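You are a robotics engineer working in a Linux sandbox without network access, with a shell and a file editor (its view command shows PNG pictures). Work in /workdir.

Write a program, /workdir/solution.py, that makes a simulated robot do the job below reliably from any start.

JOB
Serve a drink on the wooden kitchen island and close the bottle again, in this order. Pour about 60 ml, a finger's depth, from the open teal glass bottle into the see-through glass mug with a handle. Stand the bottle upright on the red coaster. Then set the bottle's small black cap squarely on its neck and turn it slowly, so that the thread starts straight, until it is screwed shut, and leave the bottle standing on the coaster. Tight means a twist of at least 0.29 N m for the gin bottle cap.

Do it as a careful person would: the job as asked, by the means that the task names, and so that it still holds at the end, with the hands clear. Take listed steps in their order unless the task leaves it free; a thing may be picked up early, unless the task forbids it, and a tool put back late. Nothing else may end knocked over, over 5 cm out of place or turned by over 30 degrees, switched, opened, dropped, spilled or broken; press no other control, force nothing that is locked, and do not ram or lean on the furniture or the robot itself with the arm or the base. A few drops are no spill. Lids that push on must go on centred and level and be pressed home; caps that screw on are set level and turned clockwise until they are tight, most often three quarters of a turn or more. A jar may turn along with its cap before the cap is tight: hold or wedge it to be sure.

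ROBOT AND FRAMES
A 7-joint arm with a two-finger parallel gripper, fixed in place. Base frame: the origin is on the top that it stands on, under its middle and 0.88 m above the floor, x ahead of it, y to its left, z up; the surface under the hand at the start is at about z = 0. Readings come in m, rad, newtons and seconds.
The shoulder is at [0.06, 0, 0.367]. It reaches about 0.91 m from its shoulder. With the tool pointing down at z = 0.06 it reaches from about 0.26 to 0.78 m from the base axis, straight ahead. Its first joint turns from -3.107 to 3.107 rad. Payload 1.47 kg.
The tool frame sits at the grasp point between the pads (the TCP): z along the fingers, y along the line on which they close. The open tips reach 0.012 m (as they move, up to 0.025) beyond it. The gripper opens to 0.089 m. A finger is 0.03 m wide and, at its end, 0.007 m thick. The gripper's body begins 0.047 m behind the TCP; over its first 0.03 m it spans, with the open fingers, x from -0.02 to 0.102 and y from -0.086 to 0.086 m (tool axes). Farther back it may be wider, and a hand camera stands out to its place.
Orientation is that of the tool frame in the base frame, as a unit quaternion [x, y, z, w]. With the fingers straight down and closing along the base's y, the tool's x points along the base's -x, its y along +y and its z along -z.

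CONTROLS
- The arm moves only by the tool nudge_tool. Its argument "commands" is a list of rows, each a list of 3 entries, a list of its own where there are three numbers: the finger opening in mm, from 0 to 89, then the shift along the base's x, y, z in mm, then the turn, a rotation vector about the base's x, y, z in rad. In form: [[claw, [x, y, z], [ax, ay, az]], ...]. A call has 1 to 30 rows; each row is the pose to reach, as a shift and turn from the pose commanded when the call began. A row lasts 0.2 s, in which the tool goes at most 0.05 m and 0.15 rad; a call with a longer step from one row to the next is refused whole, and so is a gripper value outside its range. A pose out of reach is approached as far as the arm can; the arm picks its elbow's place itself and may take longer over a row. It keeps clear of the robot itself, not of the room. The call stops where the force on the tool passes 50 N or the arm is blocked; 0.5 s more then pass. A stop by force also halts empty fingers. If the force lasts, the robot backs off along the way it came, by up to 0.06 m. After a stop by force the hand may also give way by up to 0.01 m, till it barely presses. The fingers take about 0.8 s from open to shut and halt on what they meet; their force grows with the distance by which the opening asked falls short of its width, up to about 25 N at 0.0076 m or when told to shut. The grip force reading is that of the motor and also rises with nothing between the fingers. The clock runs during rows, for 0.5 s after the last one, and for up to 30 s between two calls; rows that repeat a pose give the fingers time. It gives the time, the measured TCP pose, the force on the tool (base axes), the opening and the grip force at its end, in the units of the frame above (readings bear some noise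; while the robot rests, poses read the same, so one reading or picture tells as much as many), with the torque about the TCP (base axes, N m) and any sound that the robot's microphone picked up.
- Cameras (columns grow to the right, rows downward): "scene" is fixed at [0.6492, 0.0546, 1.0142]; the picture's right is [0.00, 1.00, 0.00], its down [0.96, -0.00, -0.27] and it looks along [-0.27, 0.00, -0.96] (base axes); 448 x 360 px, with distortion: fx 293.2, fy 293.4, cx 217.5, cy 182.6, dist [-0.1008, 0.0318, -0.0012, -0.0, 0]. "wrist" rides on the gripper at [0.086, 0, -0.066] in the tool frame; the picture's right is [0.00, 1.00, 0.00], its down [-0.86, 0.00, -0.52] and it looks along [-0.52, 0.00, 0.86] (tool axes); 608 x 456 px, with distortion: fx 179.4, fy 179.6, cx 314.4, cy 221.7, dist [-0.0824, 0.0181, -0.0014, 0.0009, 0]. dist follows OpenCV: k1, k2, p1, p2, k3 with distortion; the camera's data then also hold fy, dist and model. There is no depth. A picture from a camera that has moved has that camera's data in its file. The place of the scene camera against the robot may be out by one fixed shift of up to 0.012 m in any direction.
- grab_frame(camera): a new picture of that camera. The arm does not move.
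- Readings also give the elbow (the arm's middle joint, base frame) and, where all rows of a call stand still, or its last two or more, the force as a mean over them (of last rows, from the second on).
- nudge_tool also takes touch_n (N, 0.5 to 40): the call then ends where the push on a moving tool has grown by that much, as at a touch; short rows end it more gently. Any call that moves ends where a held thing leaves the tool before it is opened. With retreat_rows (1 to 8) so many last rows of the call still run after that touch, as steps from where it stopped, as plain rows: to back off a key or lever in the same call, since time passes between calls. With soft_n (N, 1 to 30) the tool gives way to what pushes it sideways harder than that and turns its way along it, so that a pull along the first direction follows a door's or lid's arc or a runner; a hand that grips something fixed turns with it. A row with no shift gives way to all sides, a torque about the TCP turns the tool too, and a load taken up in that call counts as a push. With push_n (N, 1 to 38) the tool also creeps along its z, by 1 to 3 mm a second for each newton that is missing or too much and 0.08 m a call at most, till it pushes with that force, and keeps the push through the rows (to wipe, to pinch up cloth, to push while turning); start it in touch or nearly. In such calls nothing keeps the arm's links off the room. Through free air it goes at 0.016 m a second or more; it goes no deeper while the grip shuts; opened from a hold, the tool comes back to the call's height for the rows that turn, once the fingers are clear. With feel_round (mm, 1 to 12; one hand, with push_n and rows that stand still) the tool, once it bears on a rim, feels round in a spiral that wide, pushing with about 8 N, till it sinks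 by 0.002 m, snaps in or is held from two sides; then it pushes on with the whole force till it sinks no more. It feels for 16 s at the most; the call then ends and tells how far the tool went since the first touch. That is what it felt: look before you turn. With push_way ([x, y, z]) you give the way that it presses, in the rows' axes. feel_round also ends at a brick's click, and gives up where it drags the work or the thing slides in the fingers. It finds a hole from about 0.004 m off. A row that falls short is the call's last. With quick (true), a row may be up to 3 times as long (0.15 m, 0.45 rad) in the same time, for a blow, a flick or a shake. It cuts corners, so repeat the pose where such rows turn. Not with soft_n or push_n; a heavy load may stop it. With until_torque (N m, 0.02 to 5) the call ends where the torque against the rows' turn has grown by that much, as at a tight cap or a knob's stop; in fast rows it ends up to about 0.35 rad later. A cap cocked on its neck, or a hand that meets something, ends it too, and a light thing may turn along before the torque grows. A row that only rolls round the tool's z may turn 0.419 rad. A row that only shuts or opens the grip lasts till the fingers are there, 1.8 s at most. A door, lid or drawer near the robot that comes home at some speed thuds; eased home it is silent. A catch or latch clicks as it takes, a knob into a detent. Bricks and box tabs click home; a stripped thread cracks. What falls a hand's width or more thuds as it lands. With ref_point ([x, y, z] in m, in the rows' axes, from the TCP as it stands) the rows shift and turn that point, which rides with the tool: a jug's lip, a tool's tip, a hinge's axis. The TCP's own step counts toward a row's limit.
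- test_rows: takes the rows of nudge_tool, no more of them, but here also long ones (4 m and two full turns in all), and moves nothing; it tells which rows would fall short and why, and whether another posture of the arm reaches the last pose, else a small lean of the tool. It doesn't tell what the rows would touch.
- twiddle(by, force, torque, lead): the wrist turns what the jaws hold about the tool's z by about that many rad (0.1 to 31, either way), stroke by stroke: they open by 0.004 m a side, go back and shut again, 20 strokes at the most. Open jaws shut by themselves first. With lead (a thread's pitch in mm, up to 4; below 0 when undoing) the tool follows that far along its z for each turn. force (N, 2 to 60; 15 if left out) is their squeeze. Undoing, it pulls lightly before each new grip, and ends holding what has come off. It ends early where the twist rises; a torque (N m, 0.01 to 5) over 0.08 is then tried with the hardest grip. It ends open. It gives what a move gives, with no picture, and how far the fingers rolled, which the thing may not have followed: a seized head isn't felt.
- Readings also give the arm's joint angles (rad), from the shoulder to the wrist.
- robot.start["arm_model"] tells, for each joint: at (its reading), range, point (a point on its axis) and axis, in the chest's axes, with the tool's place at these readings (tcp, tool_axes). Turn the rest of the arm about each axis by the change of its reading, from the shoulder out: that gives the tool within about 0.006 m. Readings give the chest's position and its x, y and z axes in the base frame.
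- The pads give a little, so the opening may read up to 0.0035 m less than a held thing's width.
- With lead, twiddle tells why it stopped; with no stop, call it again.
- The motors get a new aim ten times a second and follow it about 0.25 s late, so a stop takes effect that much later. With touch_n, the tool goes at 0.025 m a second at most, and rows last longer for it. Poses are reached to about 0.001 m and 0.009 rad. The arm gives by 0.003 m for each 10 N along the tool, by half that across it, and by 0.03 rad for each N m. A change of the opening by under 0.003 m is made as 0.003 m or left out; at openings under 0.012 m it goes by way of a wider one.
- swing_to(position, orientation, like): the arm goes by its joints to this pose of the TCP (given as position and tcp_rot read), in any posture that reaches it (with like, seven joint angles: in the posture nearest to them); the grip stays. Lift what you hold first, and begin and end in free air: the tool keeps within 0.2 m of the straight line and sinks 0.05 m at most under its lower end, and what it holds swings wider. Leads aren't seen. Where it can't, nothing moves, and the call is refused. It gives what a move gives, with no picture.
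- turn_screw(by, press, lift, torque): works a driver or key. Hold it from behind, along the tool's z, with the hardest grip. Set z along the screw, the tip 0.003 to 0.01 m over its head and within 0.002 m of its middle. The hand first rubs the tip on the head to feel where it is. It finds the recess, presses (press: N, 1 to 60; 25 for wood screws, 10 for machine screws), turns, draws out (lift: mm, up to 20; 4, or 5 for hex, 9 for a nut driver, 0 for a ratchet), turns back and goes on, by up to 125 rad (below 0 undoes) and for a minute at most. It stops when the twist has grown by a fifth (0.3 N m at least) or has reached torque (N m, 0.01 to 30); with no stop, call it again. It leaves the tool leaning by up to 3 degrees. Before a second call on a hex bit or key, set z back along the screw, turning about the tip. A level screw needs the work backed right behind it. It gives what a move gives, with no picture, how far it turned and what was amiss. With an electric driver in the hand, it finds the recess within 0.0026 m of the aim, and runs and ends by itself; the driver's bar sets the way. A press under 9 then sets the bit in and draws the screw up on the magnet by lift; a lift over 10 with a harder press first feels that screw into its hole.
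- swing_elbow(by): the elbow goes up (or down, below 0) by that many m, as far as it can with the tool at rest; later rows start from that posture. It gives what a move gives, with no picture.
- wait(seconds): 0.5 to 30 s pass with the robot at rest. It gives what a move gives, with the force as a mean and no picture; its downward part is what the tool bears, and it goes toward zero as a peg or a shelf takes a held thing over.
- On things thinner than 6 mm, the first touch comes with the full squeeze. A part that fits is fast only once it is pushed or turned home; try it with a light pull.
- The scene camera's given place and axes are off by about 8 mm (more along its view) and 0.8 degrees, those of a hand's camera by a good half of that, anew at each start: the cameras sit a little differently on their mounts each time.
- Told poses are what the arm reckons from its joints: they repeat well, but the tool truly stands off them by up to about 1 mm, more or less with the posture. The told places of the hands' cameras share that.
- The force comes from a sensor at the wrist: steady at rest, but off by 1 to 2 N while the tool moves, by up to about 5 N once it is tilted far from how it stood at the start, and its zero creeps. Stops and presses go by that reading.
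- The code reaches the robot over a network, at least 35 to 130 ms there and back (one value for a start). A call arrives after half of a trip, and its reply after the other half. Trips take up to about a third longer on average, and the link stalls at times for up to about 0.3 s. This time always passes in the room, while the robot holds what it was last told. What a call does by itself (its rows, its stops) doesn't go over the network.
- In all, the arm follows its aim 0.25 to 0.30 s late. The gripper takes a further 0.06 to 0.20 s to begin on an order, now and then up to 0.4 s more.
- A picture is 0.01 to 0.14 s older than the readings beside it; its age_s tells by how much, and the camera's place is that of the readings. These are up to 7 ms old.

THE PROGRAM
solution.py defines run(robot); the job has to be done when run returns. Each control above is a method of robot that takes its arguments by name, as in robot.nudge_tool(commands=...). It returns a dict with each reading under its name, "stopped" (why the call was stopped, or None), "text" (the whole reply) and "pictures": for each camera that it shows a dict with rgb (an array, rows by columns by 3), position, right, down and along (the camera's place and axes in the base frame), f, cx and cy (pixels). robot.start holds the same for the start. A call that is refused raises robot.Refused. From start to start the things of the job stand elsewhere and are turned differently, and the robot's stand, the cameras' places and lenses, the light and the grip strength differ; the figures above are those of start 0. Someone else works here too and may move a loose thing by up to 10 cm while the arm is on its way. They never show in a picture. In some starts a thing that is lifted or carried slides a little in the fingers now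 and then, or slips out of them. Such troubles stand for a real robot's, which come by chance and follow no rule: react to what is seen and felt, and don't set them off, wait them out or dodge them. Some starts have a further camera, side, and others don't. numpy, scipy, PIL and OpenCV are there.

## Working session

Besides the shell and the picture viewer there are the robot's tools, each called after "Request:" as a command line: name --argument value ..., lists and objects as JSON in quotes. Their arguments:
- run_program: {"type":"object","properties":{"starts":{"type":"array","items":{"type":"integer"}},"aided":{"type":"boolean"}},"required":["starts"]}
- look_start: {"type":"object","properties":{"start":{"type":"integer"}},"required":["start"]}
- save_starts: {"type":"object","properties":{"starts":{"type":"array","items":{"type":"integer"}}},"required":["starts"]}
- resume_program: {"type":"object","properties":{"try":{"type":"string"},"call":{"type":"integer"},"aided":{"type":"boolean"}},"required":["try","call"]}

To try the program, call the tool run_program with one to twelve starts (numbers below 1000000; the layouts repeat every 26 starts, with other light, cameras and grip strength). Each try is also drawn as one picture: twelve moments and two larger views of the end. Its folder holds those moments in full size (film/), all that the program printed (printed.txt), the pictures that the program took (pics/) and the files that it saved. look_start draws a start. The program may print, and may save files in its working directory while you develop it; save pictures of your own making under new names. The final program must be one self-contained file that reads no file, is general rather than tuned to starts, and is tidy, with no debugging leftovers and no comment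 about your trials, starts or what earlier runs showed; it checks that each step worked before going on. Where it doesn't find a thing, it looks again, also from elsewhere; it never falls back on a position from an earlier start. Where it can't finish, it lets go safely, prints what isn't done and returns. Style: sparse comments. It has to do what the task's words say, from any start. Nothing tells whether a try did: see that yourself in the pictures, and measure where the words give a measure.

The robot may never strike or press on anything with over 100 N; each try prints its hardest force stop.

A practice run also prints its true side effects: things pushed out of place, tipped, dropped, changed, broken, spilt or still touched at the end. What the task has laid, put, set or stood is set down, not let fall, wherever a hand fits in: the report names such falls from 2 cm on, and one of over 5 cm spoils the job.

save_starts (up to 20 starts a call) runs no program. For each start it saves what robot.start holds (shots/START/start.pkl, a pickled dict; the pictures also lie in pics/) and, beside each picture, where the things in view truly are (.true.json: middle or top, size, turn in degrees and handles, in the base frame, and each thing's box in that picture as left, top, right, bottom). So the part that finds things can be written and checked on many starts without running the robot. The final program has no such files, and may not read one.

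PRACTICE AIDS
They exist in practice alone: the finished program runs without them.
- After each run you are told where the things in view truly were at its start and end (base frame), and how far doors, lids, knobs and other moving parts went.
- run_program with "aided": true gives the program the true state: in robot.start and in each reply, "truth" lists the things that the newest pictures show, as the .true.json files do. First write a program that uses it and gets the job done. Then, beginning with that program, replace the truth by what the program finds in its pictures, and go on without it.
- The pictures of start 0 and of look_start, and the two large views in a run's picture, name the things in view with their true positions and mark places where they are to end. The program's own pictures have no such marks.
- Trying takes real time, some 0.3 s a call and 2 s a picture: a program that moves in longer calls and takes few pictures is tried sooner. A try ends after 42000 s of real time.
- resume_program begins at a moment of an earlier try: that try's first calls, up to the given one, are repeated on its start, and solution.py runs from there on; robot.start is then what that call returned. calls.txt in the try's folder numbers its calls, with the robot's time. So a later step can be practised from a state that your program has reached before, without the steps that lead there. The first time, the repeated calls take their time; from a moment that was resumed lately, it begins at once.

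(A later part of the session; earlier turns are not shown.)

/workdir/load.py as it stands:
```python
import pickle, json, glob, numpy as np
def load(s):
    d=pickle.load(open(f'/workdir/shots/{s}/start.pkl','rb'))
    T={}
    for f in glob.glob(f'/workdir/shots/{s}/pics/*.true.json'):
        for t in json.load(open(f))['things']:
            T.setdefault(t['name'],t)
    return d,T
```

View /workdir/view/side.png

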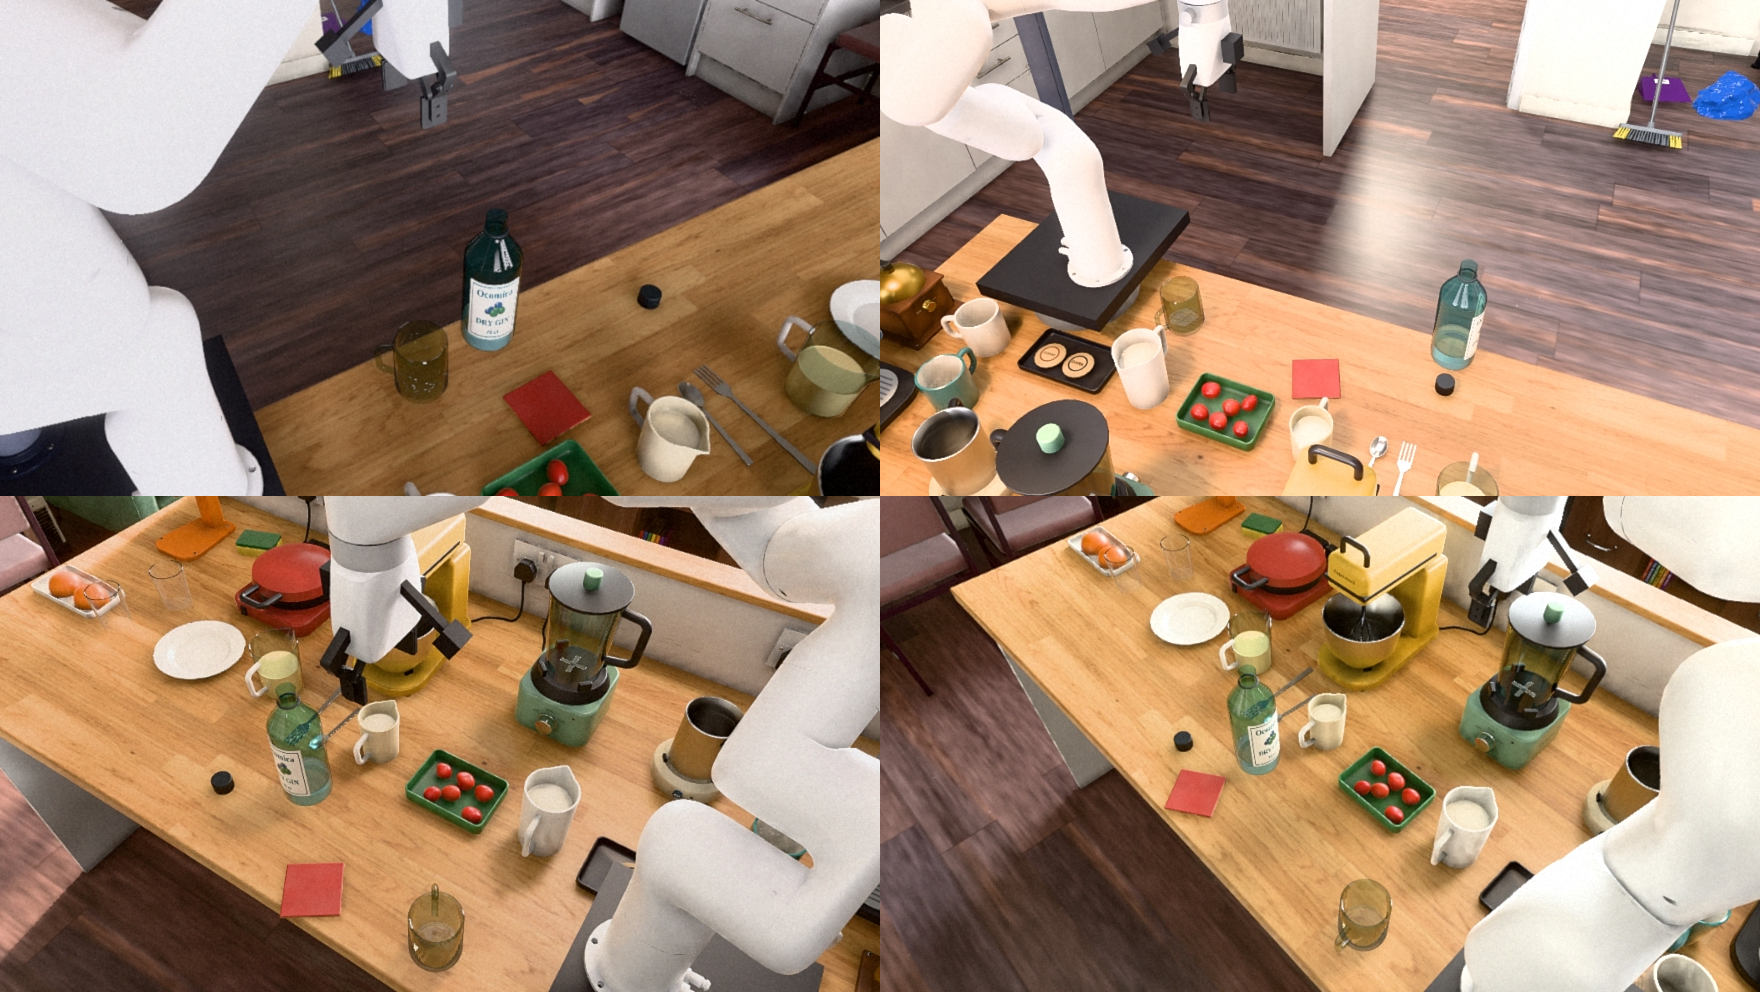

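View /workdir/view/wrist.png

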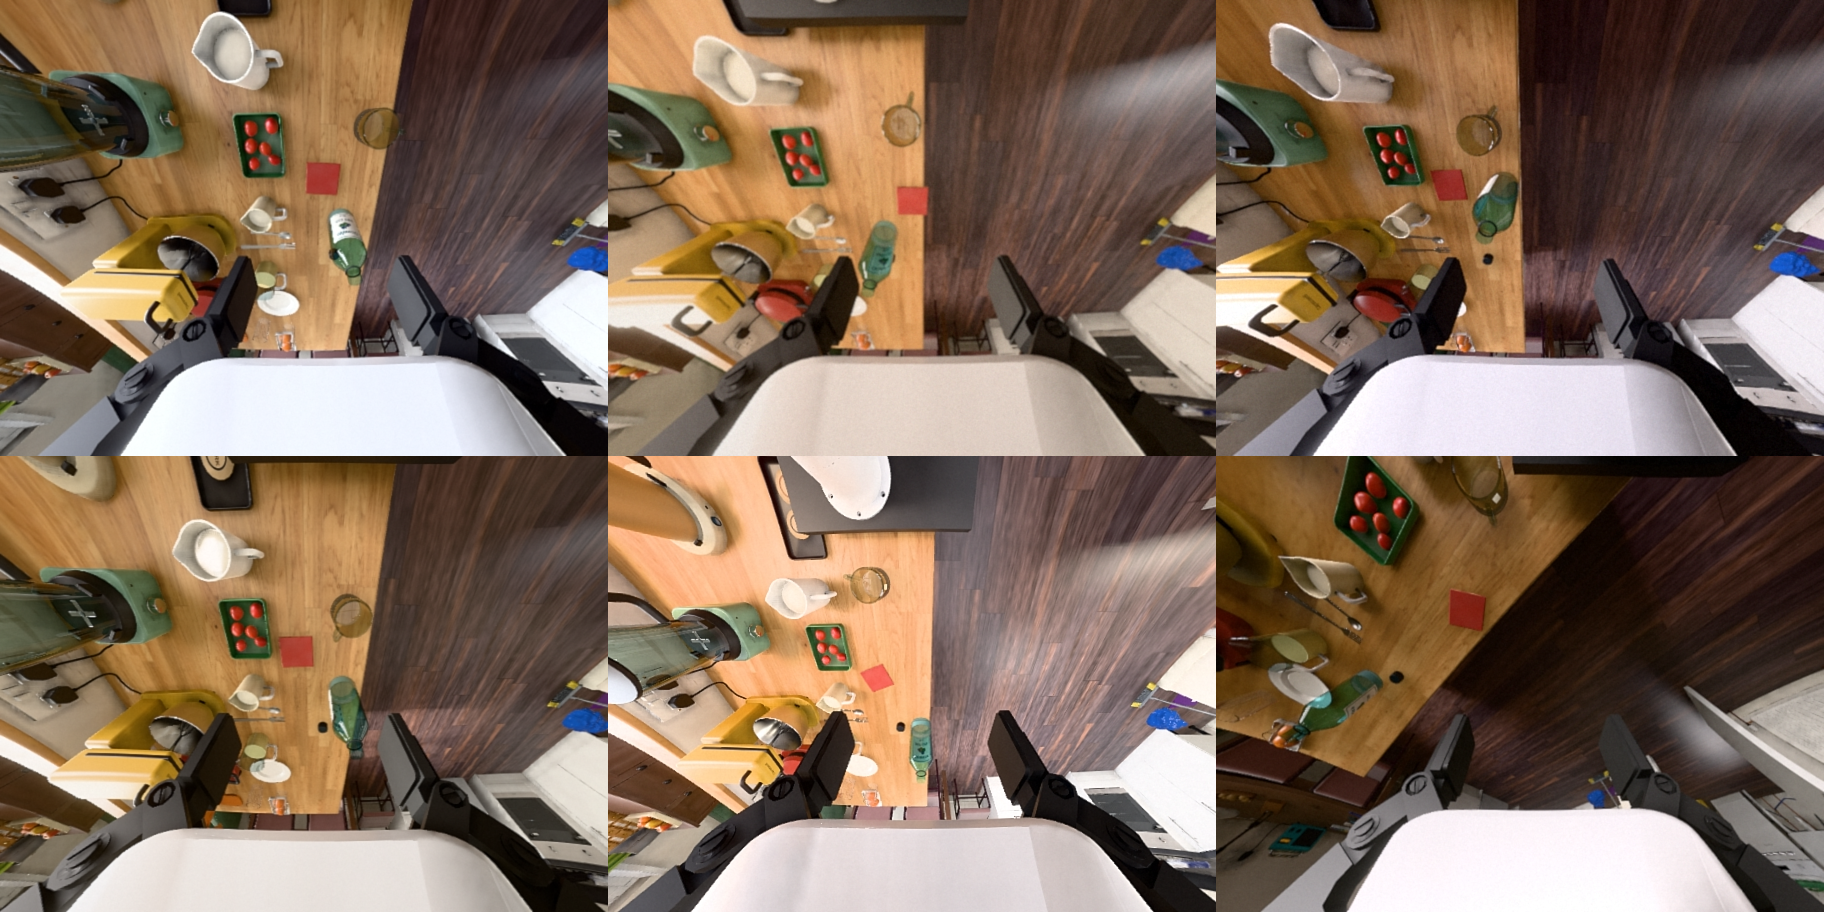

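```bash
cd /workdir; cat > kin.py <<'E'
import numpy as np
from scipy.spatial.transform import Rotation as Rot
class Arm:
    def __init__(s, start):
        m=start['arm_model']
        s.at=np.array(m['at']); s.lim=np.array(m['range'])
        c=np.array(start['chest position'])
        s.pt=np.array(m['point'])+c; s.ax=np.array(m['axis']); s.ax/=np.linalg.norm(s.ax,axis=1)[:,None]
        s.tcp=np.array(m['tcp'])+c; s.R=Rot.from_matrix(np.array(m['tool_axes']).T).as_matrix()
    def fk(s,q):
        Rs=Rot.from_rotvec(s.ax*(np.asarray(q)-s.at)[:,None]).as_matrix()
        R=np.eye(3); t=np.zeros(3); P=[];A=[]
        for i in range(7):
            P.append(R@s.pt[i]+t); A.append(R@s.ax[i])
            t=t+R@(s.pt[i]-Rs[i]@s.pt[i]); R=R@Rs[i]
        return R@s.tcp+t, R@s.R, np.array(P), np.array(A)
    def ik(s,p,R,q0,pref=None,it=100):
        q=np.array(q0,float)
        for k in range(it):
            t,Rq,P,A=s.fk(q)
            e=np.r_[p-t,0.3*Rot.from_matrix(R@Rq.T).as_rotvec()]
            J=np.vstack([np.cross(A,t-P).T,0.3*A.T])
            Ji=J.T@np.linalg.inv(J@J.T+1e-4*np.eye(6))
            dq=Ji@e
            if pref is not None and k<it-15: dq+=(np.eye(7)-Ji@J)@(pref-q)*0.2
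            dq*=min(1,0.3/max(1e-9,abs(dq).max()))
            q=np.clip(q+dq,s.lim[:,0],s.lim[:,1])
            if abs(dq).max()<1e-5: break
        return q,np.linalg.norm(e)
E
python3 -c "
from load import *; from kin import *
np.set_printoptions(precision=4,suppress=True)
for s in range(8):
    d,T=load(s); print(d['joint angles'],d['elbow'])
d,T=load(0); a=Arm(d)
print(a.fk(np.zeros(7)))
print(a.fk(d['joint angles']))
Rd=np.diag([-1.,1,-1])
print(a.ik(np.array([0.45,0,0.42]),Rd,[0,-0.3,0,1.2,0,1.5,0]))
print(a.ik(np.array([0.45,0,0.42]),Rd,[0,-0.3,0,1.2,0,1.5,3]))
print(a.ik(np.array([0.45,0,0.42]),np.diag([1.,-1,-1]),[0,-0.3,0,1.2,0,1.5,0]))
"
```

```text
[1.328, -0.817, -0.974, 2.07, -0.649, 1.602, -2.627] [0.056, -0.198, 0.5889]
[-0.688, -0.286, -0.026, 2.004, -0.007, 1.424, 2.429] [0.0341, 0.019, 0.663]
[-0.881, -0.201, 0.044, 1.983, 0.009, 1.36, 2.3] [0.0571, 0.0067, 0.6649]
[1.187, -0.599, -0.559, 2.234, -0.305, 1.44, -2.389] [0.0381, -0.1292, 0.6339]
[-1.333, -0.993, 0.571, 2.208, 0.485, 1.815, 2.272] [0.036, 0.2219, 0.5642]
[1.049, -0.564, -0.429, 2.33, -0.23, 1.339, -2.405] [0.0211, -0.112, 0.64]
[1.279, -0.817, -0.803, 2.316, -0.555, 1.477, -2.423] [0.042, -0.191, 0.5939]
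[-1.868, -1.295, 0.792, 2.255, 0.824, 1.93, 1.908] [0.1749, 0.2489, 0.4819]
(array([-0.0412,  0.0002,  1.2494]), array([[-1.    , -0.    , -0.0001],
       [ 0.    , -1.    ,  0.0001],
       [-0.0001,  0.0001,  1.    ]]), array([[ 0.0599,  0.    ,  0.367 ],
       [ 0.0599,  0.    ,  0.367 ],
       [ 0.0599,  0.    ,  0.66  ],
       [ 0.1124,  0.0001,  0.66  ],
       [ 0.0349,  0.    ,  1.0026],
       [ 0.0349,  0.    ,  1.0026],
       [-0.0411,  0.0001,  1.0996]]), array([[ 0.    ,  0.    ,  1.    ],
       [ 0.0001,  1.    ,  0.    ],
       [-0.    ,  0.    ,  1.    ],
       [ 0.    ,  1.    , -0.0001],
       [-0.    ,  0.0001,  1.    ],
       [ 0.0001,  1.    , -0.0001],
       [-0.0001,  0.0001,  1.    ]]))
(array([ 0.4413, -0.0341,  0.4151]), array([[-1.    ,  0.    ,  0.0016],
       [ 0.    ,  1.    , -0.0007],
       [-0.0016, -0.0007, -1.    ]]), array([[ 0.0599,  0.    ,  0.367 ],
       [ 0.0599,  0.    ,  0.367 ],
       [ 0.0085, -0.2073,  0.5675],
       [ 0.0555, -0.1982,  0.5891],
       [ 0.3748, -0.0714,  0.6619],
       [ 0.3748, -0.0714,  0.6619],
       [ 0.4411, -0.034 ,  0.5649]]), array([[ 0.    ,  0.    ,  1.    ],
       [-0.9707,  0.2405,  0.    ],
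       [-0.1754, -0.7077,  0.6844],
       [-0.4094,  0.6846,  0.603 ],
       [ 0.87  ,  0.492 ,  0.0322],
       [-0.4922,  0.8705, -0.0014],
       [ 0.0016, -0.0007, -1.    ]]))
(array([-0.7516, -0.3864,  0.6217,  2.0769,  0.2253,  1.3887,  2.9344]), np.float64(1.5130079511285624e-07))
(array([-0.3434, -0.3174,  0.2915,  2.0819,  0.0919,  1.3654,  3.0543]), np.float64(0.0008394781170522945))
(array([ 0.0001, -0.3023, -0.0004,  2.0831,  0.    ,  1.3609, -0.0003]), np.float64(1.1664855653326835e-07))
```

```bash
cd /workdir; cat > base.py <<'E'
import numpy as np, pickle, time
from scipy.spatial.transform import Rotation as Rot
np.set_printoptions(precision=4,suppress=True,linewidth=160)
UP=np.array([0,0,1.])
def unit(v): v=np.asarray(v,float); return v/np.linalg.norm(v)
def rot(v): return Rot.from_rotvec(v).as_matrix()
def frame(z,x):
    z=unit(z); x=unit(np.asarray(x,float)-z*(z@x)); return np.c_[x,np.cross(z,x),z]
def hdir(a): return np.array([np.cos(a),np.sin(a),0])
class Hand:
    def __init__(s,robot):
        s.r=robot; s.last=robot.start; s.claw=89; s.n=0; s.log=[]
    @property
    def p(s): return np.array(s.last['position'])
    @property
    def R(s): return Rot.from_quat(s.last['tcp_rot']).as_matrix()
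    @property
    def q(s): return np.array(s.last['joint angles'])
    def note(s,r,tag=''):
        s.last=r
        print(tag,'t',r['time_s'],'p',r['position'],'rot',r['tcp_rot'],'F',r['wrist_force'],'T',r['wrist_torque'],'w',r['gripper_width'],r['grasp_force'],'q',r['joint angles'],r['stopped'] or '')
        return r
    def move(s,p=None,R=None,step=0.03,turn=0.12,tag='',**kw):
        p=s.p if p is None else np.asarray(p,float); R=s.R if R is None else R
        d=p-s.p; w=Rot.from_matrix(R@s.R.T).as_rotvec()
        n=int(max(1,np.ceil(np.linalg.norm(d)/step),np.ceil(np.linalg.norm(w)/turn)))
        k=0
        while k<n:
            m=min(30,n-k)
            rows=[[s.claw,(d*1000*(i+1)/n).tolist(),(w*(i+1)/n).tolist()] for i in range(m)]
            r=s.note(s.r.nudge_tool(commands=rows,**kw),tag); k+=m
            if r['stopped']: break
        return r
    def grip(s,mm):
        s.claw=mm
        return s.note(s.r.nudge_tool(commands=[[mm,[0,0,0],[0,0,0]]]*2),'grip')
    def swing(s,p,R,like=None):
        kw={} if like is None else dict(like=[float(a) for a in like])
        return s.note(s.r.swing_to(position=[float(a) for a in p],orientation=Rot.from_matrix(R).as_quat().tolist(),**kw),'swing')
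    def wait(s,t): return s.note(s.r.wait(seconds=t),'wait')
    def pic(s,cam,tag=''):
        r=s.r.grab_frame(camera=cam); s.n+=1
        pickle.dump(dict(pic=r['pictures'][cam],truth=r.get('truth'),p=s.p,R=s.R),open(f'f{s.n:02d}_{cam}_{tag}.pkl','wb'))
        return r
def things(r):
    t=r.get('truth')
    if isinstance(t,dict): t=t.get('things',t)
    return {a['name']:a for a in t}
E
cat kin.py base.py > solution.py; cat >> solution.py <<'E'
def run(robot):
    h=Hand(robot); arm=Arm(robot.start)
    print(robot.start.keys()); print(robot.start['truth'])
    T=things(robot.start)
    b=np.array(T['gin bottle']['centre']); m=np.array(T['glass mug']['centre'])
    R=frame([0.5,0,-0.86],[1,0,0])
    r=h.swing([0.45,0.05,0.42],R,[0,-0.3,0,2.0,0,1,0]); print(r['text'], r.keys())
    r=h.pic('wrist'); print(r['text'], r.keys())
    h.pic('scene')
    r=h.move([0.75,0.05,0.40]); print(r['text'], r.keys())
    r=h.pic('wrist'); print([ (a['name'],a['centre'],a['size']) for a in r['truth']])
    r=h.move([0.75,0.2,0.33]); r=h.move([0.78,0.16,0.15])
    r=h.pic('wrist'); print([ (a['name'],a['centre'],a['size']) for a in r['truth']])
    r=h.move([0.75,0.2,0.33])
    a=-0.7
    Rg=frame(hdir(a),UP)
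    g=np.array([b[0],b[1],0.105])
    h.move(g-0.15*hdir(a)+[0,0,0.22],Rg)
    h.move(g-0.15*hdir(a),Rg)
    h.pic('wrist')
    h.move(g-0.07*hdir(a),Rg)
    h.pic('wrist')
    for i in range(4): h.wait(1)
    h.move(g,Rg,step=0.01,touch_n=5)
    h.pic('wrist')
    h.grip(0)
    h.move(h.p+[0,0,0.05],step=0.01)
    for i in range(6): r=h.wait(1)
    print(r['text'])
    h.wait(10);h.wait(10);h.wait(10)
    h.pic('wrist'); h.pic('scene')
    h.move(h.p+[0,0,-0.055],step=0.005,touch_n=5)
    h.grip(89)
    h.move(g-0.07*hdir(a),Rg,step=0.01)
    h.wait(1)
E
```

```text
(no output)
```

Request:
run_program --starts '[0]' --aided true

```text
start 0: the program crashed; ended at 0 s after 1 calls; force stops 0; side effects: none; picture: runs/003_start0/film.png
truly, at the start (base frame, m): gin bottle middle [0.638, 0.043, 0.122], turned -86.0 degrees; glass mug middle [0.376, 0.108, 0.05], turned 84.0 degrees; coaster middle [0.507, -0.016, 0.003], turned -93.0 degrees; strawberry middle [0.452, -0.141, 0.015], turned -105.0 degrees; strawberry middle [0.425, -0.161, 0.016], turned 22.0 degrees; strawberry middle [0.373, -0.139, 0.015], turned -3.0 degrees; milk jug middle [0.26, -0.162, 0.065], turned 90.0 degrees; cream jug middle [0.59, -0.173, 0.045], turned 90.0 degrees; strawberry middle [0.417, -0.195, 0.017], turned -13.0 degrees; punnet middle [0.42, -0.17, 0.015], turned 0.0 degrees; strawberry middle [0.461, -0.194, 0.016], turned -20.0 degrees; strawberry middle [0.378, -0.189, 0.017], turned 1.0 degrees; blender lid middle [0.35, -0.45, 0.3], turned 180.0 degrees
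truly, at the end (base frame, m): gin bottle middle [0.638, 0.043, 0.122], turned -86.0 degrees; glass mug middle [0.376, 0.108, 0.05], turned 84.0 degrees; coaster middle [0.507, -0.016, 0.003], turned -93.0 degrees; strawberry middle [0.452, -0.141, 0.015], turned -105.0 degrees; strawberry middle [0.425, -0.161, 0.016], turned 22.0 degrees; strawberry middle [0.373, -0.139, 0.015], turned -3.0 degrees; milk jug middle [0.26, -0.162, 0.065], turned 90.0 degrees; cream jug middle [0.59, -0.173, 0.045], turned 90.0 degrees; strawberry middle [0.417, -0.195, 0.017], turned -13.0 degrees; punnet middle [0.42, -0.17, 0.015], turned 0.0 degrees; strawberry middle [0.461, -0.194, 0.016], turned -20.0 degrees; strawberry middle [0.378, -0.189, 0.017], turned 1.0 degrees; blender lid middle [0.35, -0.45, 0.3], turned 180.0 degrees
p_z': [0.0, 0.1]}, {'name': 'coaster', 'centre': [0.507, -0.016, 0.003], 'size': [0.09, 0.09, 0.006], 'yaw': -93.0, 'tilt': 0, 'foot_top_z': [0.0, 0.006]}, {'name': 'strawberry', 'centre': [0.452, -0.141, 0.015], 'size': [0.032, 0.027, 0.025], 'yaw': -105.0, 'tilt': 50, 'foot_top_z': [-0.007, 0.038]}, {'name': 'strawberry', 'centre': [0.425, -0.161, 0.016], 'size': [0.035, 0.029, 0.027], 'yaw': 22.0, 'tilt': 34, 'foot_top_z': [-0.008, 0.039]}, {'name': 'strawberry', 'centre': [0.373, -0.139, 0.015], 'size': [0.035, 0.03, 0.028], 'yaw': -3.0, 'tilt': 24, 'foot_top_z': [-0.007, 0.037]}, {'name': 'milk jug', 'centre': [0.26, -0.162, 0.065], 'size': [0.135, 0.082, 0.13], 'yaw': 90.0, 'tilt': 0, 'foot_top_z': [0.0, 0.13]}, {'name': 'cream jug', 'centre': [0.59, -0.173, 0.045], 'size': [0.123, 0.07, 0.09], 'yaw': 90.0, 'tilt': 0, 'foot_top_z': [0.0, 0.09]}, {'name': 'strawberry', 'centre': [0.417, -0.195, 0.017], 'size': [0.036, 0.031, 0.028], 'yaw': -13.0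, 'tilt': 16, 'foot_top_z': [-0.002, 0.036]}, {'name': 'punnet', 'centre': [0.42, -0.17, 0.015], 'size': [0.15, 0.11, 0.03], 'yaw': 0.0, 'tilt': 0, 'foot_top_z': [0.0, 0.03]}, {'name': 'strawberry', 'centre': [0.461, -0.194, 0.016], 'size': [0.032, 0.027, 0.025], 'yaw': -20.0, 'tilt': 17, 'foot_top_z': [-0.002, 0.034]}, {'name': 'strawberry', 'centre': [0.378, -0.189, 0.017], 'size': [0.034, 0.029, 0.027], 'yaw': 1.0, 'tilt': 18, 'foot_top_z': [-0.003, 0.036]}, {'name': 'blender lid', 'centre': [0.35, -0.45, 0.3], 'size': [0.134, 0.134, 0.04], 'yaw': 180.0, 'tilt': 0, 'foot_top_z': [0.28, 0.32], 'handles': [[0.35, -0.45, 0.309]]}]
Traceback (most recent call last):
  File "solution.py", line 84, in run
    r=h.swing([0.45,0.05,0.42],R,[0,-0.3,0,2.0,0,1,0]); print(r['text'], r.keys())
  File "solution.py", line 68, in swing
    return s.note(s.r.swing_to(position=[float(a) for a in p],orientation=Rot.from_matrix(R).as_quat().tolist(),**kw),'swing')
                  ~~~~~~~~~~~~^^^^^^^^^^^^^^^^^^^^^^^^^^^^^^^^^^^^^^^^^^^^^^^^^^^^^^^^^^^^^^^^^^^^^^^^^^^^^^^^^^^^^^^
Refused: it found no way there; nothing moved
```

```bash
cd /workdir; ls runs runs/003_start0; cat runs/003_start0/calls.txt; python3 -c "
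from load import *; from kin import *; from base import *
d,T=load(0); a=Arm(d)
R=frame([0.5,0,-0.86],[1,0,0])
q,e=a.ik(np.array([0.45,0.05,0.42]),R,[0,-0.3,0,2.0,0,1,0],pref=np.array([0,-0.3,0,2.0,0,1,0]));print(q,e)
q0=np.array(d['joint angles'])
for t in np.linspace(0,1,11): print(a.fk(q0+(q-q0)*t)[0])
"
```

```text
runs:
003_start0

runs/003_start0:
film
film.png
pics
printed.txt
solution.py
[ 0.0301 -0.6915  0.1116  2.5688  0.0051  0.7388  0.1323] 0.00010042795284775455
[ 0.4413 -0.0341  0.4151]
[ 0.4356 -0.0207  0.4332]
[ 0.4306 -0.0068  0.4483]
[0.4268 0.0072 0.4596]
[0.4246 0.0208 0.4668]
[0.4245 0.0332 0.4696]
[0.4264 0.0436 0.4677]
[0.4304 0.0512 0.4615]
[0.4361 0.0552 0.4512]
[0.4429 0.055  0.4372]
[0.45 0.05 0.42]cat: runs/003_start0/calls.txt: No such file or directory
```

```bash
cd /workdir; cat kin.py base.py > solution.py; cat >> solution.py <<'E'
def run(robot):
    h=Hand(robot); arm=Arm(robot.start)
    R=frame([0.5,0,-0.86],[1,0,0])
    Rd=frame([0,0,-1],[1,0,0])
    Rs=frame([0,0,-1],[0,-1,0])
    for Rt in (Rs,frame([0,0,-1],[0,1,0])):
        w=Rot.from_matrix(Rt@h.R.T).as_rotvec()
        r=robot.test_rows(commands=[[89,[0,0,0],w.tolist()],[89,[0,0,0],(1.9*w).tolist()]]); print(w,r)
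    for p,Rt,like in [(h.p,h.R,None),(h.p+[0,0,0.02],Rs,None),([0.45,0.05,0.42],Rd,[0,-0.3,0,2.08,0,1.36,0]),([0.45,0.05,0.42],Rd,None),([0.45,0.05,0.42],R,[0.03,-0.69,0.11,2.57,0,0.74,0.13]),([0.55,0.05,0.42],R,[0.03,-0.4,0.11,2.2,0,0.74,0.13]),([0.55,0.05,0.42],R,None)]:
        try:
            r=h.swing(p,Rt,like); print(r['text'])
        except robot.Refused as e: print('refused',p,like,e)
    r=h.pic('wrist'); print(r['text'], r.keys())
    r=h.move(h.p+[0.02,0,0]); print(r['text'], r.keys())
E
```

```text
(no output)
```

Request:
run_program --starts '[0]' --aided true

```text
start 0: the program ran to its end; ended at 14 s after 11 calls; force stops 0; side effects: none; picture: runs/004_start0/film.png
truly, at the start (base frame, m): gin bottle middle [0.638, 0.043, 0.122], turned -86.0 degrees; glass mug middle [0.376, 0.108, 0.05], turned 84.0 degrees; coaster middle [0.507, -0.016, 0.003], turned -93.0 degrees; strawberry middle [0.452, -0.141, 0.015], turned -105.0 degrees; strawberry middle [0.425, -0.161, 0.016], turned 22.0 degrees; strawberry middle [0.373, -0.139, 0.015], turned -3.0 degrees; milk jug middle [0.26, -0.162, 0.065], turned 90.0 degrees; cream jug middle [0.59, -0.173, 0.045], turned 90.0 degrees; strawberry middle [0.417, -0.195, 0.017], turned -13.0 degrees; punnet middle [0.42, -0.17, 0.015], turned 0.0 degrees; strawberry middle [0.461, -0.194, 0.016], turned -20.0 degrees; strawberry middle [0.378, -0.189, 0.017], turned 1.0 degrees; blender lid middle [0.35, -0.45, 0.3], turned 180.0 degrees
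truly, at the end (base frame, m): gin bottle middle [0.638, 0.043, 0.122], turned -86.0 degrees; glass mug middle [0.376, 0.108, 0.05], turned 84.0 degrees; coaster middle [0.507, -0.016, 0.003], turned -93.0 degrees; cream jug middle [0.59, -0.173, 0.045], turned 90.0 degrees
8, 2.569, -0.014, 0.74, 0.145] 
time_s: 10.7
position: [0.4495, 0.0497, 0.4202]
tcp_rot: [0.965, 0.001, 0.26, 0.002]
wrist_force: [-0.1, -0.2, -0.1]
wrist_torque: [0.01, -0.01, 0.02]
gripper_width: 0.0889
grasp_force: 0.1
joint angles: [0.047, -0.693, 0.098, 2.569, -0.014, 0.74, 0.145]
elbow: [-0.087, -0.0022, 0.626]
chest position: [-0.0001, 0.0, 0.367]
chest axes: [[1.0, 0.0, 0.0], [0.0, 1.0, 0.0], [0.0, 0.0, 1.0]]
swing t 11.9 p [0.5505, 0.0501, 0.4202] rot [0.966, 0.0, 0.259, -0.002] F [-0.3, -0.4, 0.2] T [0.04, -0.03, 0.04] w 0.0889 0.0 q [0.103, -0.314, 0.014, 2.295, -0.084, 0.641, 0.171] 
time_s: 11.9
position: [0.5505, 0.0501, 0.4202]
tcp_rot: [0.966, 0.0, 0.259, -0.002]
wrist_force: [-0.3, -0.4, 0.2]
wrist_torque: [0.04, -0.03, 0.04]
gripper_width: 0.0889
grasp_force: 0.0
joint angles: [0.103, -0.314, 0.014, 2.295, -0.084, 0.641, 0.171]
elbow: [0.0191, -0.003, 0.662]
chest position: [-0.0001, 0.0, 0.367]
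chest axes: [[1.0, 0.0, 0.0], [0.0, 1.0, 0.0], [0.0, 0.0, 1.0]]
swing t 12.8 p [0.5502, 0.0503, 0.4199] rot [0.965, 0.0, 0.26, -0.002] F [-0.2, -0.3, 0.0] T [0.01, -0.02, 0.03] w 0.0889 0.0 q [0.101, -0.316, 0.014, 2.299, -0.084, 0.637, 0.171] 
time_s: 12.8
position: [0.5502, 0.0503, 0.4199]
tcp_rot: [0.965, 0.0, 0.26, -0.002]
wrist_force: [-0.2, -0.3, 0.0]
wrist_torque: [0.01, -0.02, 0.03]
gripper_width: 0.0889
grasp_force: 0.0
joint angles: [0.101, -0.316, 0.014, 2.299, -0.084, 0.637, 0.171]
elbow: [0.0191, -0.003, 0.662]
chest position: [-0.0001, 0.0, 0.367]
chest axes: [[1.0, 0.0, 0.0], [0.0, 1.0, 0.0], [0.0, 0.0, 1.0]]
taken dict_keys(['stopped', 'text', 'taken', 'truth', 'pictures'])
 t 13.7 p [0.5702, 0.0493, 0.4198] rot [0.966, -0.001, 0.26, -0.003] F [0.3, -0.5, -0.1] T [0.05, 0.04, 0.05] w 0.0889 0.1 q [0.099, -0.248, 0.01, 2.236, -0.082, 0.632, 0.164] 
time_s: 13.7
position: [0.5702, 0.0493, 0.4198]
tcp_rot: [0.966, -0.001, 0.26, -0.003]
wrist_force: [0.3, -0.5, -0.1]
wrist_torque: [0.05, 0.04, 0.05]
gripper_width: 0.0889
grasp_force: 0.1
joint angles: [0.099, -0.248, 0.01, 2.236, -0.082, 0.632, 0.164]
elbow: [0.0391, -0.0022, 0.664]
joints allow a turn about the tool's z of: [3.665, -3.84]
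chest position: [-0.0001, 0.0, 0.367]
chest axes: [[1.0, 0.0, 0.0], [0.0, 1.0, 0.0], [0.0, 0.0, 1.0]] dict_keys(['stopped', 'text', 'time_s', 'position', 'tcp_rot', 'wrist_force', 'wrist_torque', 'gripper_width', 'grasp_force', 'joint angles', 'elbow', "joints allow a turn about the tool's z of", 'chest position', 'chest axes', 'truth', 'pictures'])
```

```bash
cd /workdir; d=$(ls -d runs/* | tail -1); cut -c1-700 $d/printed.txt; cat $d/calls.txt
```

```text
[0.0016 0.0016 1.5708] {'stopped': None, 'text': "would fall short: row 1, 2 (row 1: the arm would meet the robot's body; short by 0.0 m and 0.506 rad; another posture of the arm reaches the last pose)", 'would fall short': "row 1, 2 (row 1: the arm would meet the robot's body; short by 0.0 m and 0.506 rad; another posture of the arm reaches the last pose)", 'truth': [{'name': 'gin bottle', 'centre': [0.638, 0.043, 0.122], 'size': [0.084, 0.084, 0.243], 'yaw': -86.0, 'tilt': 0, 'foot_top_z': [0.0, 0.243]}, {'name': 'glass mug', 'centre': [0.376, 0.108, 0.05], 'size': [0.106, 0.076, 0.1], 'yaw': 84.0, 'tilt': 0, 'foot_top_z': [0.0, 0.1]}, {'name': 'coaster', 'centre': [0.507, -0.016, 0.003], 
[ 0.0016 -0.0016 -1.5708] {'stopped': None, 'text': 'every row is in reach', 'every row is in reach': '', 'truth': [{'name': 'gin bottle', 'centre': [0.638, 0.043, 0.122], 'size': [0.084, 0.084, 0.243], 'yaw': -86.0, 'tilt': 0, 'foot_top_z': [0.0, 0.243]}, {'name': 'glass mug', 'centre': [0.376, 0.108, 0.05], 'size': [0.106, 0.076, 0.1], 'yaw': 84.0, 'tilt': 0, 'foot_top_z': [0.0, 0.1]}, {'name': 'coaster', 'centre': [0.507, -0.016, 0.003], 'size': [0.09, 0.09, 0.006], 'yaw': -93.0, 'tilt': 0, 'foot_top_z': [0.0, 0.006]}, {'name': 'strawberry', 'centre': [0.452, -0.141, 0.015], 'size': [0.032, 0.027, 0.025], 'yaw': -105.0, 'tilt':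 50, 'foot_top_z': [-0.007, 0.038]}, {'name': 'strawberry', 'c
swing t 1.0 p [0.441, -0.0344, 0.4152] rot [0.001, 1.0, -0.001, 0.0] F [-0.1, -0.1, -0.2] T [0.02, -0.02, 0.01] w 0.0889 0.1 q [1.311, -0.801, -0.97, 2.072, -0.635, 1.592, -2.639] 
time_s: 1.0
position: [0.441, -0.0344, 0.4152]
tcp_rot: [0.001, 1.0, -0.001, 0.0]
wrist_force: [-0.1, -0.1, -0.2]
wrist_torque: [0.02, -0.02, 0.01]
gripper_width: 0.0889
grasp_force: 0.1
joint angles: [1.311, -0.801, -0.97, 2.072, -0.635, 1.592, -2.639]
elbow: [0.0532, -0.195, 0.592]
chest position: [-0.0001, 0.0, 0.367]
chest axes: [[1.0, 0.0, 0.0], [0.0, 1.0, 0.0], [0.0, 0.0, 1.0]]
swing t 6.0 p [0.4406, -0.0344, 0.4354] rot [-0.707, 0.708, -0.001, -0.001] F [-0.2, -0.1, 0.1] T [0.0, -0.02, 0.0] w 0.0889 0.1 q [-1.248, -0.59, 0.862, 2.039, 0.435, 1.518, 1.07] 
time_s: 6.0
position: [0.4406, -0.0344, 0.4354]
tcp_rot: [-0.707, 0.708, -0.001, -0.001]
wrist_force: [-0.2, -0.1, 0.1]
wrist_torque: [0.0, -0.02, 0.0]
gripper_width: 0.0889
grasp_force: 0.1
joint angles: [-1.248, -0.59, 0.862, 2.039, 0.435, 1.518, 1.07]
elbow: [0.055, 0.1399, 0.6299]
chest position: [-0.0001, 0.0, 0.367]
chest axes: [[1.0, 0.0, 0.0], [0.0, 1.0, 0.0], [0.0, 0.0, 1.0]]
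swing t 8.3 p [0.4498, 0.0501, 0.4193] rot [1.0, 0.002, -0.001, 0.001] F [-0.1, -0.1, 0.1] T [-0.01, -0.01, 0.01] w 0.0889 0.0 q [0.047, -0.291, 0.07, 2.073, 0.019, 1.361, 0.106] 
time_s: 8.3
position: [0.4498, 0.0501, 0.4193]
tcp_rot: [1.0, 0.002, -0.001, 0.001]
wrist_force: [-0.1, -0.1, 0.1]
wrist_torque: [-0.01, -0.01, 0.01]
gripper_width: 0.0889
grasp_force: 0.0
joint angles: [0.047, -0.291, 0.07, 2.073, 0.019, 1.361, 0.106]
elbow: [0.0261, 0.0019, 0.663]
chest position: [-0.0001, 0.0, 0.367]
chest axes: [[1.0, 0.0, 0.0], [0.0, 1.0, 0.0], [0.0, 0.0, 1.0]]
swing t 9.1 p [0.4497, 0.0501, 0.4193] rot [1.0, 0.001, -0.001, 0.0] F [-0.2, 0.0, 0.2] T [-0.02, -0.02, 0.01] w 0.0889 0.0 q [0.045, -0.291, 0.07, 2.073, 0.021, 1.361, 0.106] 
time_s: 9.1
position: [0.4497, 0.0501, 0.4193]
tcp_rot: [1.0, 0.001, -0.001, 0.0]
wrist_force: [-0.2, 0.0, 0.2]
wrist_torque: [-0.02, -0.02, 0.01]
gripper_width: 0.0889
grasp_force: 0.0
joint angles: [0.045, -0.291, 0.07, 2.073, 0.021, 1.361, 0.106]
elbow: [0.0261, 0.0019, 0.663]
chest position: [-0.0001, 0.0, 0.367]
chest axes: [[1.0, 0.0, 0.0], [0.0, 1.0, 0.0], [0.0, 0.0, 1.0]]
swing t 10.7 p [0.4495, 0.0497, 0.4202] rot [0.965, 0.001, 0.26, 0.002] F [-0.1, -0.2, -0.1] T [0.01, -0.01, 0.02] w 0.0889 0.1 q [0.047, -0.693, 0.098, 2.569, -0.014, 0.74, 0.145] 
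time_s: 10.7
position: [0.4495, 0.0497, 0.4202]
tcp_rot: [0.965, 0.001, 0.26, 0.002]
wrist_force: [-0.1, -0.2, -0.1]
wrist_torque: [0.01, -0.01, 0.02]
gripper_width: 0.0889
grasp_force: 0.1
joint angles: [0.047, -0.693, 0.098, 2.569, -0.014, 0.74, 0.145]
elbow: [-0.087, -0.0022, 0.626]
chest position: [-0.0001, 0.0, 0.367]
chest axes: [[1.0, 0.0, 0.0], [0.0, 1.0, 0.0], [0.0, 0.0, 1.0]]
swing t 11.9 p [0.5505, 0.0501, 0.4202] rot [0.966, 0.0, 0.259, -0.002] F [-0.3, -0.4, 0.2] T [0.04, -0.03, 0.04] w 0.0889 0.0 q [0.103, -0.314, 0.014, 2.295, -0.084, 0.641, 0.171] 
time_s: 11.9
position: [0.5505, 0.0501, 0.4202]
tcp_rot: [0.966, 0.0, 0.259, -0.002]
wrist_force: [-0.3, -0.4, 0.2]
wrist_torque: [0.04, -0.03, 0.04]
gripper_width: 0.0889
grasp_force: 0.0
joint angles: [0.103, -0.314, 0.014, 2.295, -0.084, 0.641, 0.171]
elbow: [0.0191, -0.003, 0.662]
chest position: [-0.0001, 0.0, 0.367]
chest axes: [[1.0, 0.0, 0.0], [0.0, 1.0, 0.0], [0.0, 0.0, 1.0]]
swing t 12.8 p [0.5502, 0.0503, 0.4199] rot [0.965, 0.0, 0.26, -0.002] F [-0.2, -0.3, 0.0] T [0.01, -0.02, 0.03] w 0.0889 0.0 q [0.101, -0.316, 0.014, 2.299, -0.084, 0.637, 0.171] 
time_s: 12.8
position: [0.5502, 0.0503, 0.4199]
tcp_rot: [0.965, 0.0, 0.26, -0.002]
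wrist_force: [-0.2, -0.3, 0.0]
wrist_torque: [0.01, -0.02, 0.03]
gripper_width: 0.0889
grasp_force: 0.0
joint angles: [0.101, -0.316, 0.014, 2.299, -0.084, 0.637, 0.171]
elbow: [0.0191, -0.003, 0.662]
chest position: [-0.0001, 0.0, 0.367]
chest axes: [[1.0, 0.0, 0.0], [0.0, 1.0, 0.0], [0.0, 0.0, 1.0]]
taken dict_keys(['stopped', 'text', 'taken', 'truth', 'pictures'])
 t 13.7 p [0.5702, 0.0493, 0.4198] rot [0.966, -0.001, 0.26, -0.003] F [0.3, -0.5, -0.1] T [0.05, 0.04, 0.05] w 0.0889 0.1 q [0.099, -0.248, 0.01, 2.236, -0.082, 0.632, 0.164] 
time_s: 13.7
position: [0.5702, 0.0493, 0.4198]
tcp_rot: [0.966, -0.001, 0.26, -0.003]
wrist_force: [0.3, -0.5, -0.1]
wrist_torque: [0.05, 0.04, 0.05]
gripper_width: 0.0889
grasp_force: 0.1
joint angles: [0.099, -0.248, 0.01, 2.236, -0.082, 0.632, 0.164]
elbow: [0.0391, -0.0022, 0.664]
joints allow a turn about the tool's z of: [3.665, -3.84]
chest position: [-0.0001, 0.0, 0.367]
chest axes: [[1.0, 0.0, 0.0], [0.0, 1.0, 0.0], [0.0, 0.0, 1.0]] dict_keys(['stopped', 'text', 'time_s', 'position', 'tcp_rot', 'wrist_force', 'wrist_torque', 'gripper_width', 'grasp_force', 'joint angles', 'elbow', "joints allow a turn about the tool's z of", 'chest position', 'chest axes', 'truth', 'pictures'])
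1 0.1 s test_rows
2 0.2 s test_rows
3 1.0 s swing_to
4 6.0 s swing_to
5 8.3 s swing_to
6 9.1 s swing_to
7 10.7 s swing_to
8 11.9 s swing_to
9 12.8 s swing_to
10 12.9 s grab_frame
11 13.7 s nudge_tool
```

```bash
cd /workdir; cat >> base.py <<'E'
def home(h,arm,p=(0.45,0.05,0.42)):
    sgn=-np.sign(h.q[6]); R0=h.R
    h.move(h.p+[0,0,max(0,0.44-h.p[2])],R0@rot([0,0,sgn*1.5]),turn=0.14)
    h.move(None,R0@rot([0,0,sgn*2.9]),turn=0.14)
    R=frame([0.5,0,-0.86],[1,0,0])
    q,e=arm.ik(np.array(p),R,[0,-0.6,0,2.5,0,0.7,0])
    h.swing(p,R,q)
E
cat kin.py base.py > solution.py; cat >> solution.py <<'E'
def run(robot):
    h=Hand(robot); arm=Arm(robot.start)
    T=things(robot.start)
    b=np.array(T['gin bottle']['centre']); m=np.array(T['glass mug']['centre'])
    home(h,arm)
    r=h.pic('wrist')
    h.pic('scene')
    r=h.move([0.75,0.05,0.40])
    r=h.pic('wrist'); print([ (a['name'],a['centre'],a['size']) for a in r['truth'] if 'gin' in a['name']])
    r=h.move([0.75,0.22,0.33]); r=h.move([0.78,0.18,0.13])
    r=h.pic('wrist'); print([ (a['name'],a['centre'],a['size']) for a in r['truth'] if 'gin' in a['name']])
    r=h.move([0.75,0.22,0.36])
    a=-0.7
    Rg=frame(hdir(a),UP)
    g=np.array([b[0],b[1],0.105])
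    h.move(g-0.15*hdir(a)+[0,0,0.25],Rg)
    h.move(g-0.15*hdir(a),Rg)
    h.pic('wrist')
    h.move(g-0.07*hdir(a),Rg)
    h.move(g-0.07*hdir(a),Rg)
    h.pic('wrist')
    for i in range(4): h.wait(1)
    h.move(g,Rg,step=0.01,touch_n=5)
    h.pic('wrist')
    h.grip(0)
    h.move(h.p+[0,0,0.05],step=0.01)
    for i in range(6): r=h.wait(1)
    h.wait(10);h.wait(10);r=h.wait(10)
    print(r['text'])
    h.pic('wrist'); h.pic('scene')
    h.move(h.p+[0,0,-0.055],step=0.005,touch_n=5)
    h.grip(89)
    h.move(g-0.07*hdir(a),Rg,step=0.01)
    h.wait(1)
    print('.'*3000)
E
```

```text
(no output)
```

Request:
run_program --starts '[0]' --aided true

```text
start 0: the program ran to its end; ended at 90 s after 40 calls; force stops 0; side effects: none; picture: runs/005_start0/film.png
truly, at the start (base frame, m): gin bottle middle [0.638, 0.043, 0.122], turned -86.0 degrees; glass mug middle [0.376, 0.108, 0.05], turned 84.0 degrees; coaster middle [0.507, -0.016, 0.003], turned -93.0 degrees; strawberry middle [0.452, -0.141, 0.015], turned -105.0 degrees; strawberry middle [0.425, -0.161, 0.016], turned 22.0 degrees; strawberry middle [0.373, -0.139, 0.015], turned -3.0 degrees; milk jug middle [0.26, -0.162, 0.065], turned 90.0 degrees; cream jug middle [0.59, -0.173, 0.045], turned 90.0 degrees; strawberry middle [0.417, -0.195, 0.017], turned -13.0 degrees; punnet middle [0.42, -0.17, 0.015], turned 0.0 degrees; strawberry middle [0.461, -0.194, 0.016], turned -20.0 degrees; strawberry middle [0.378, -0.189, 0.017], turned 1.0 degrees; blender lid middle [0.35, -0.45, 0.3], turned 180.0 degrees
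truly, at the end (base frame, m): gin bottle middle [0.637, 0.043, 0.122], turned -84.0 degrees; glass mug middle [0.376, 0.108, 0.05], turned 84.0 degrees; coaster middle [0.507, -0.016, 0.003], turned -93.0 degrees; gin bottle cap middle [0.77, 0.03, 0.012], turned 0.0 degrees; cream jug middle [0.59, -0.173, 0.045], turned 90.0 degrees; strawberry middle [0.452, -0.141, 0.015], turned -105.0 degrees; teaspoon middle [0.69, -0.18, 0.004], turned 85.0 degrees; strawberry middle [0.425, -0.161, 0.016], turned 22.0 degrees; strawberry middle [0.461, -0.194, 0.016], turned -20.0 degrees; punnet middle [0.42, -0.17, 0.015], turned 0.0 degrees; strawberry middle [0.373, -0.139, 0.015], turned -3.0 degrees; fork middle [0.745, -0.2, 0.002], turned 92.0 degrees; strawberry middle [0.417, -0.195, 0.017], turned -13.0 degrees; strawberry middle [0.378, -0.189, 0.017], turned 1.0 degrees; batter jug middle [0.85, -0.203, 0.055], turned 90.0 degrees; milk jug middle [0.26, -0.162, 0.065], turned 90.0 degrees
truly, parts that move: mixer whisk turns from 0 (shut) to 360 (open) degrees: -0 at the start, -0 to -0 on the way, -0 at the end
......................................................................................................................................................................................................................................................................................................................................................................................................................................................................................................................................................................................................................................................................................................................................................................................................................................................................................................................................................................................................................................................................................................................................................................................................................................................................................................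.............................................................................................................................................................................................................................................................................................................................................................................................................................................................................................................................................................................................................................................................................................................................................................................................................................................................................................................................................................................................................................................................................................................................................................................................................................................................................................
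```

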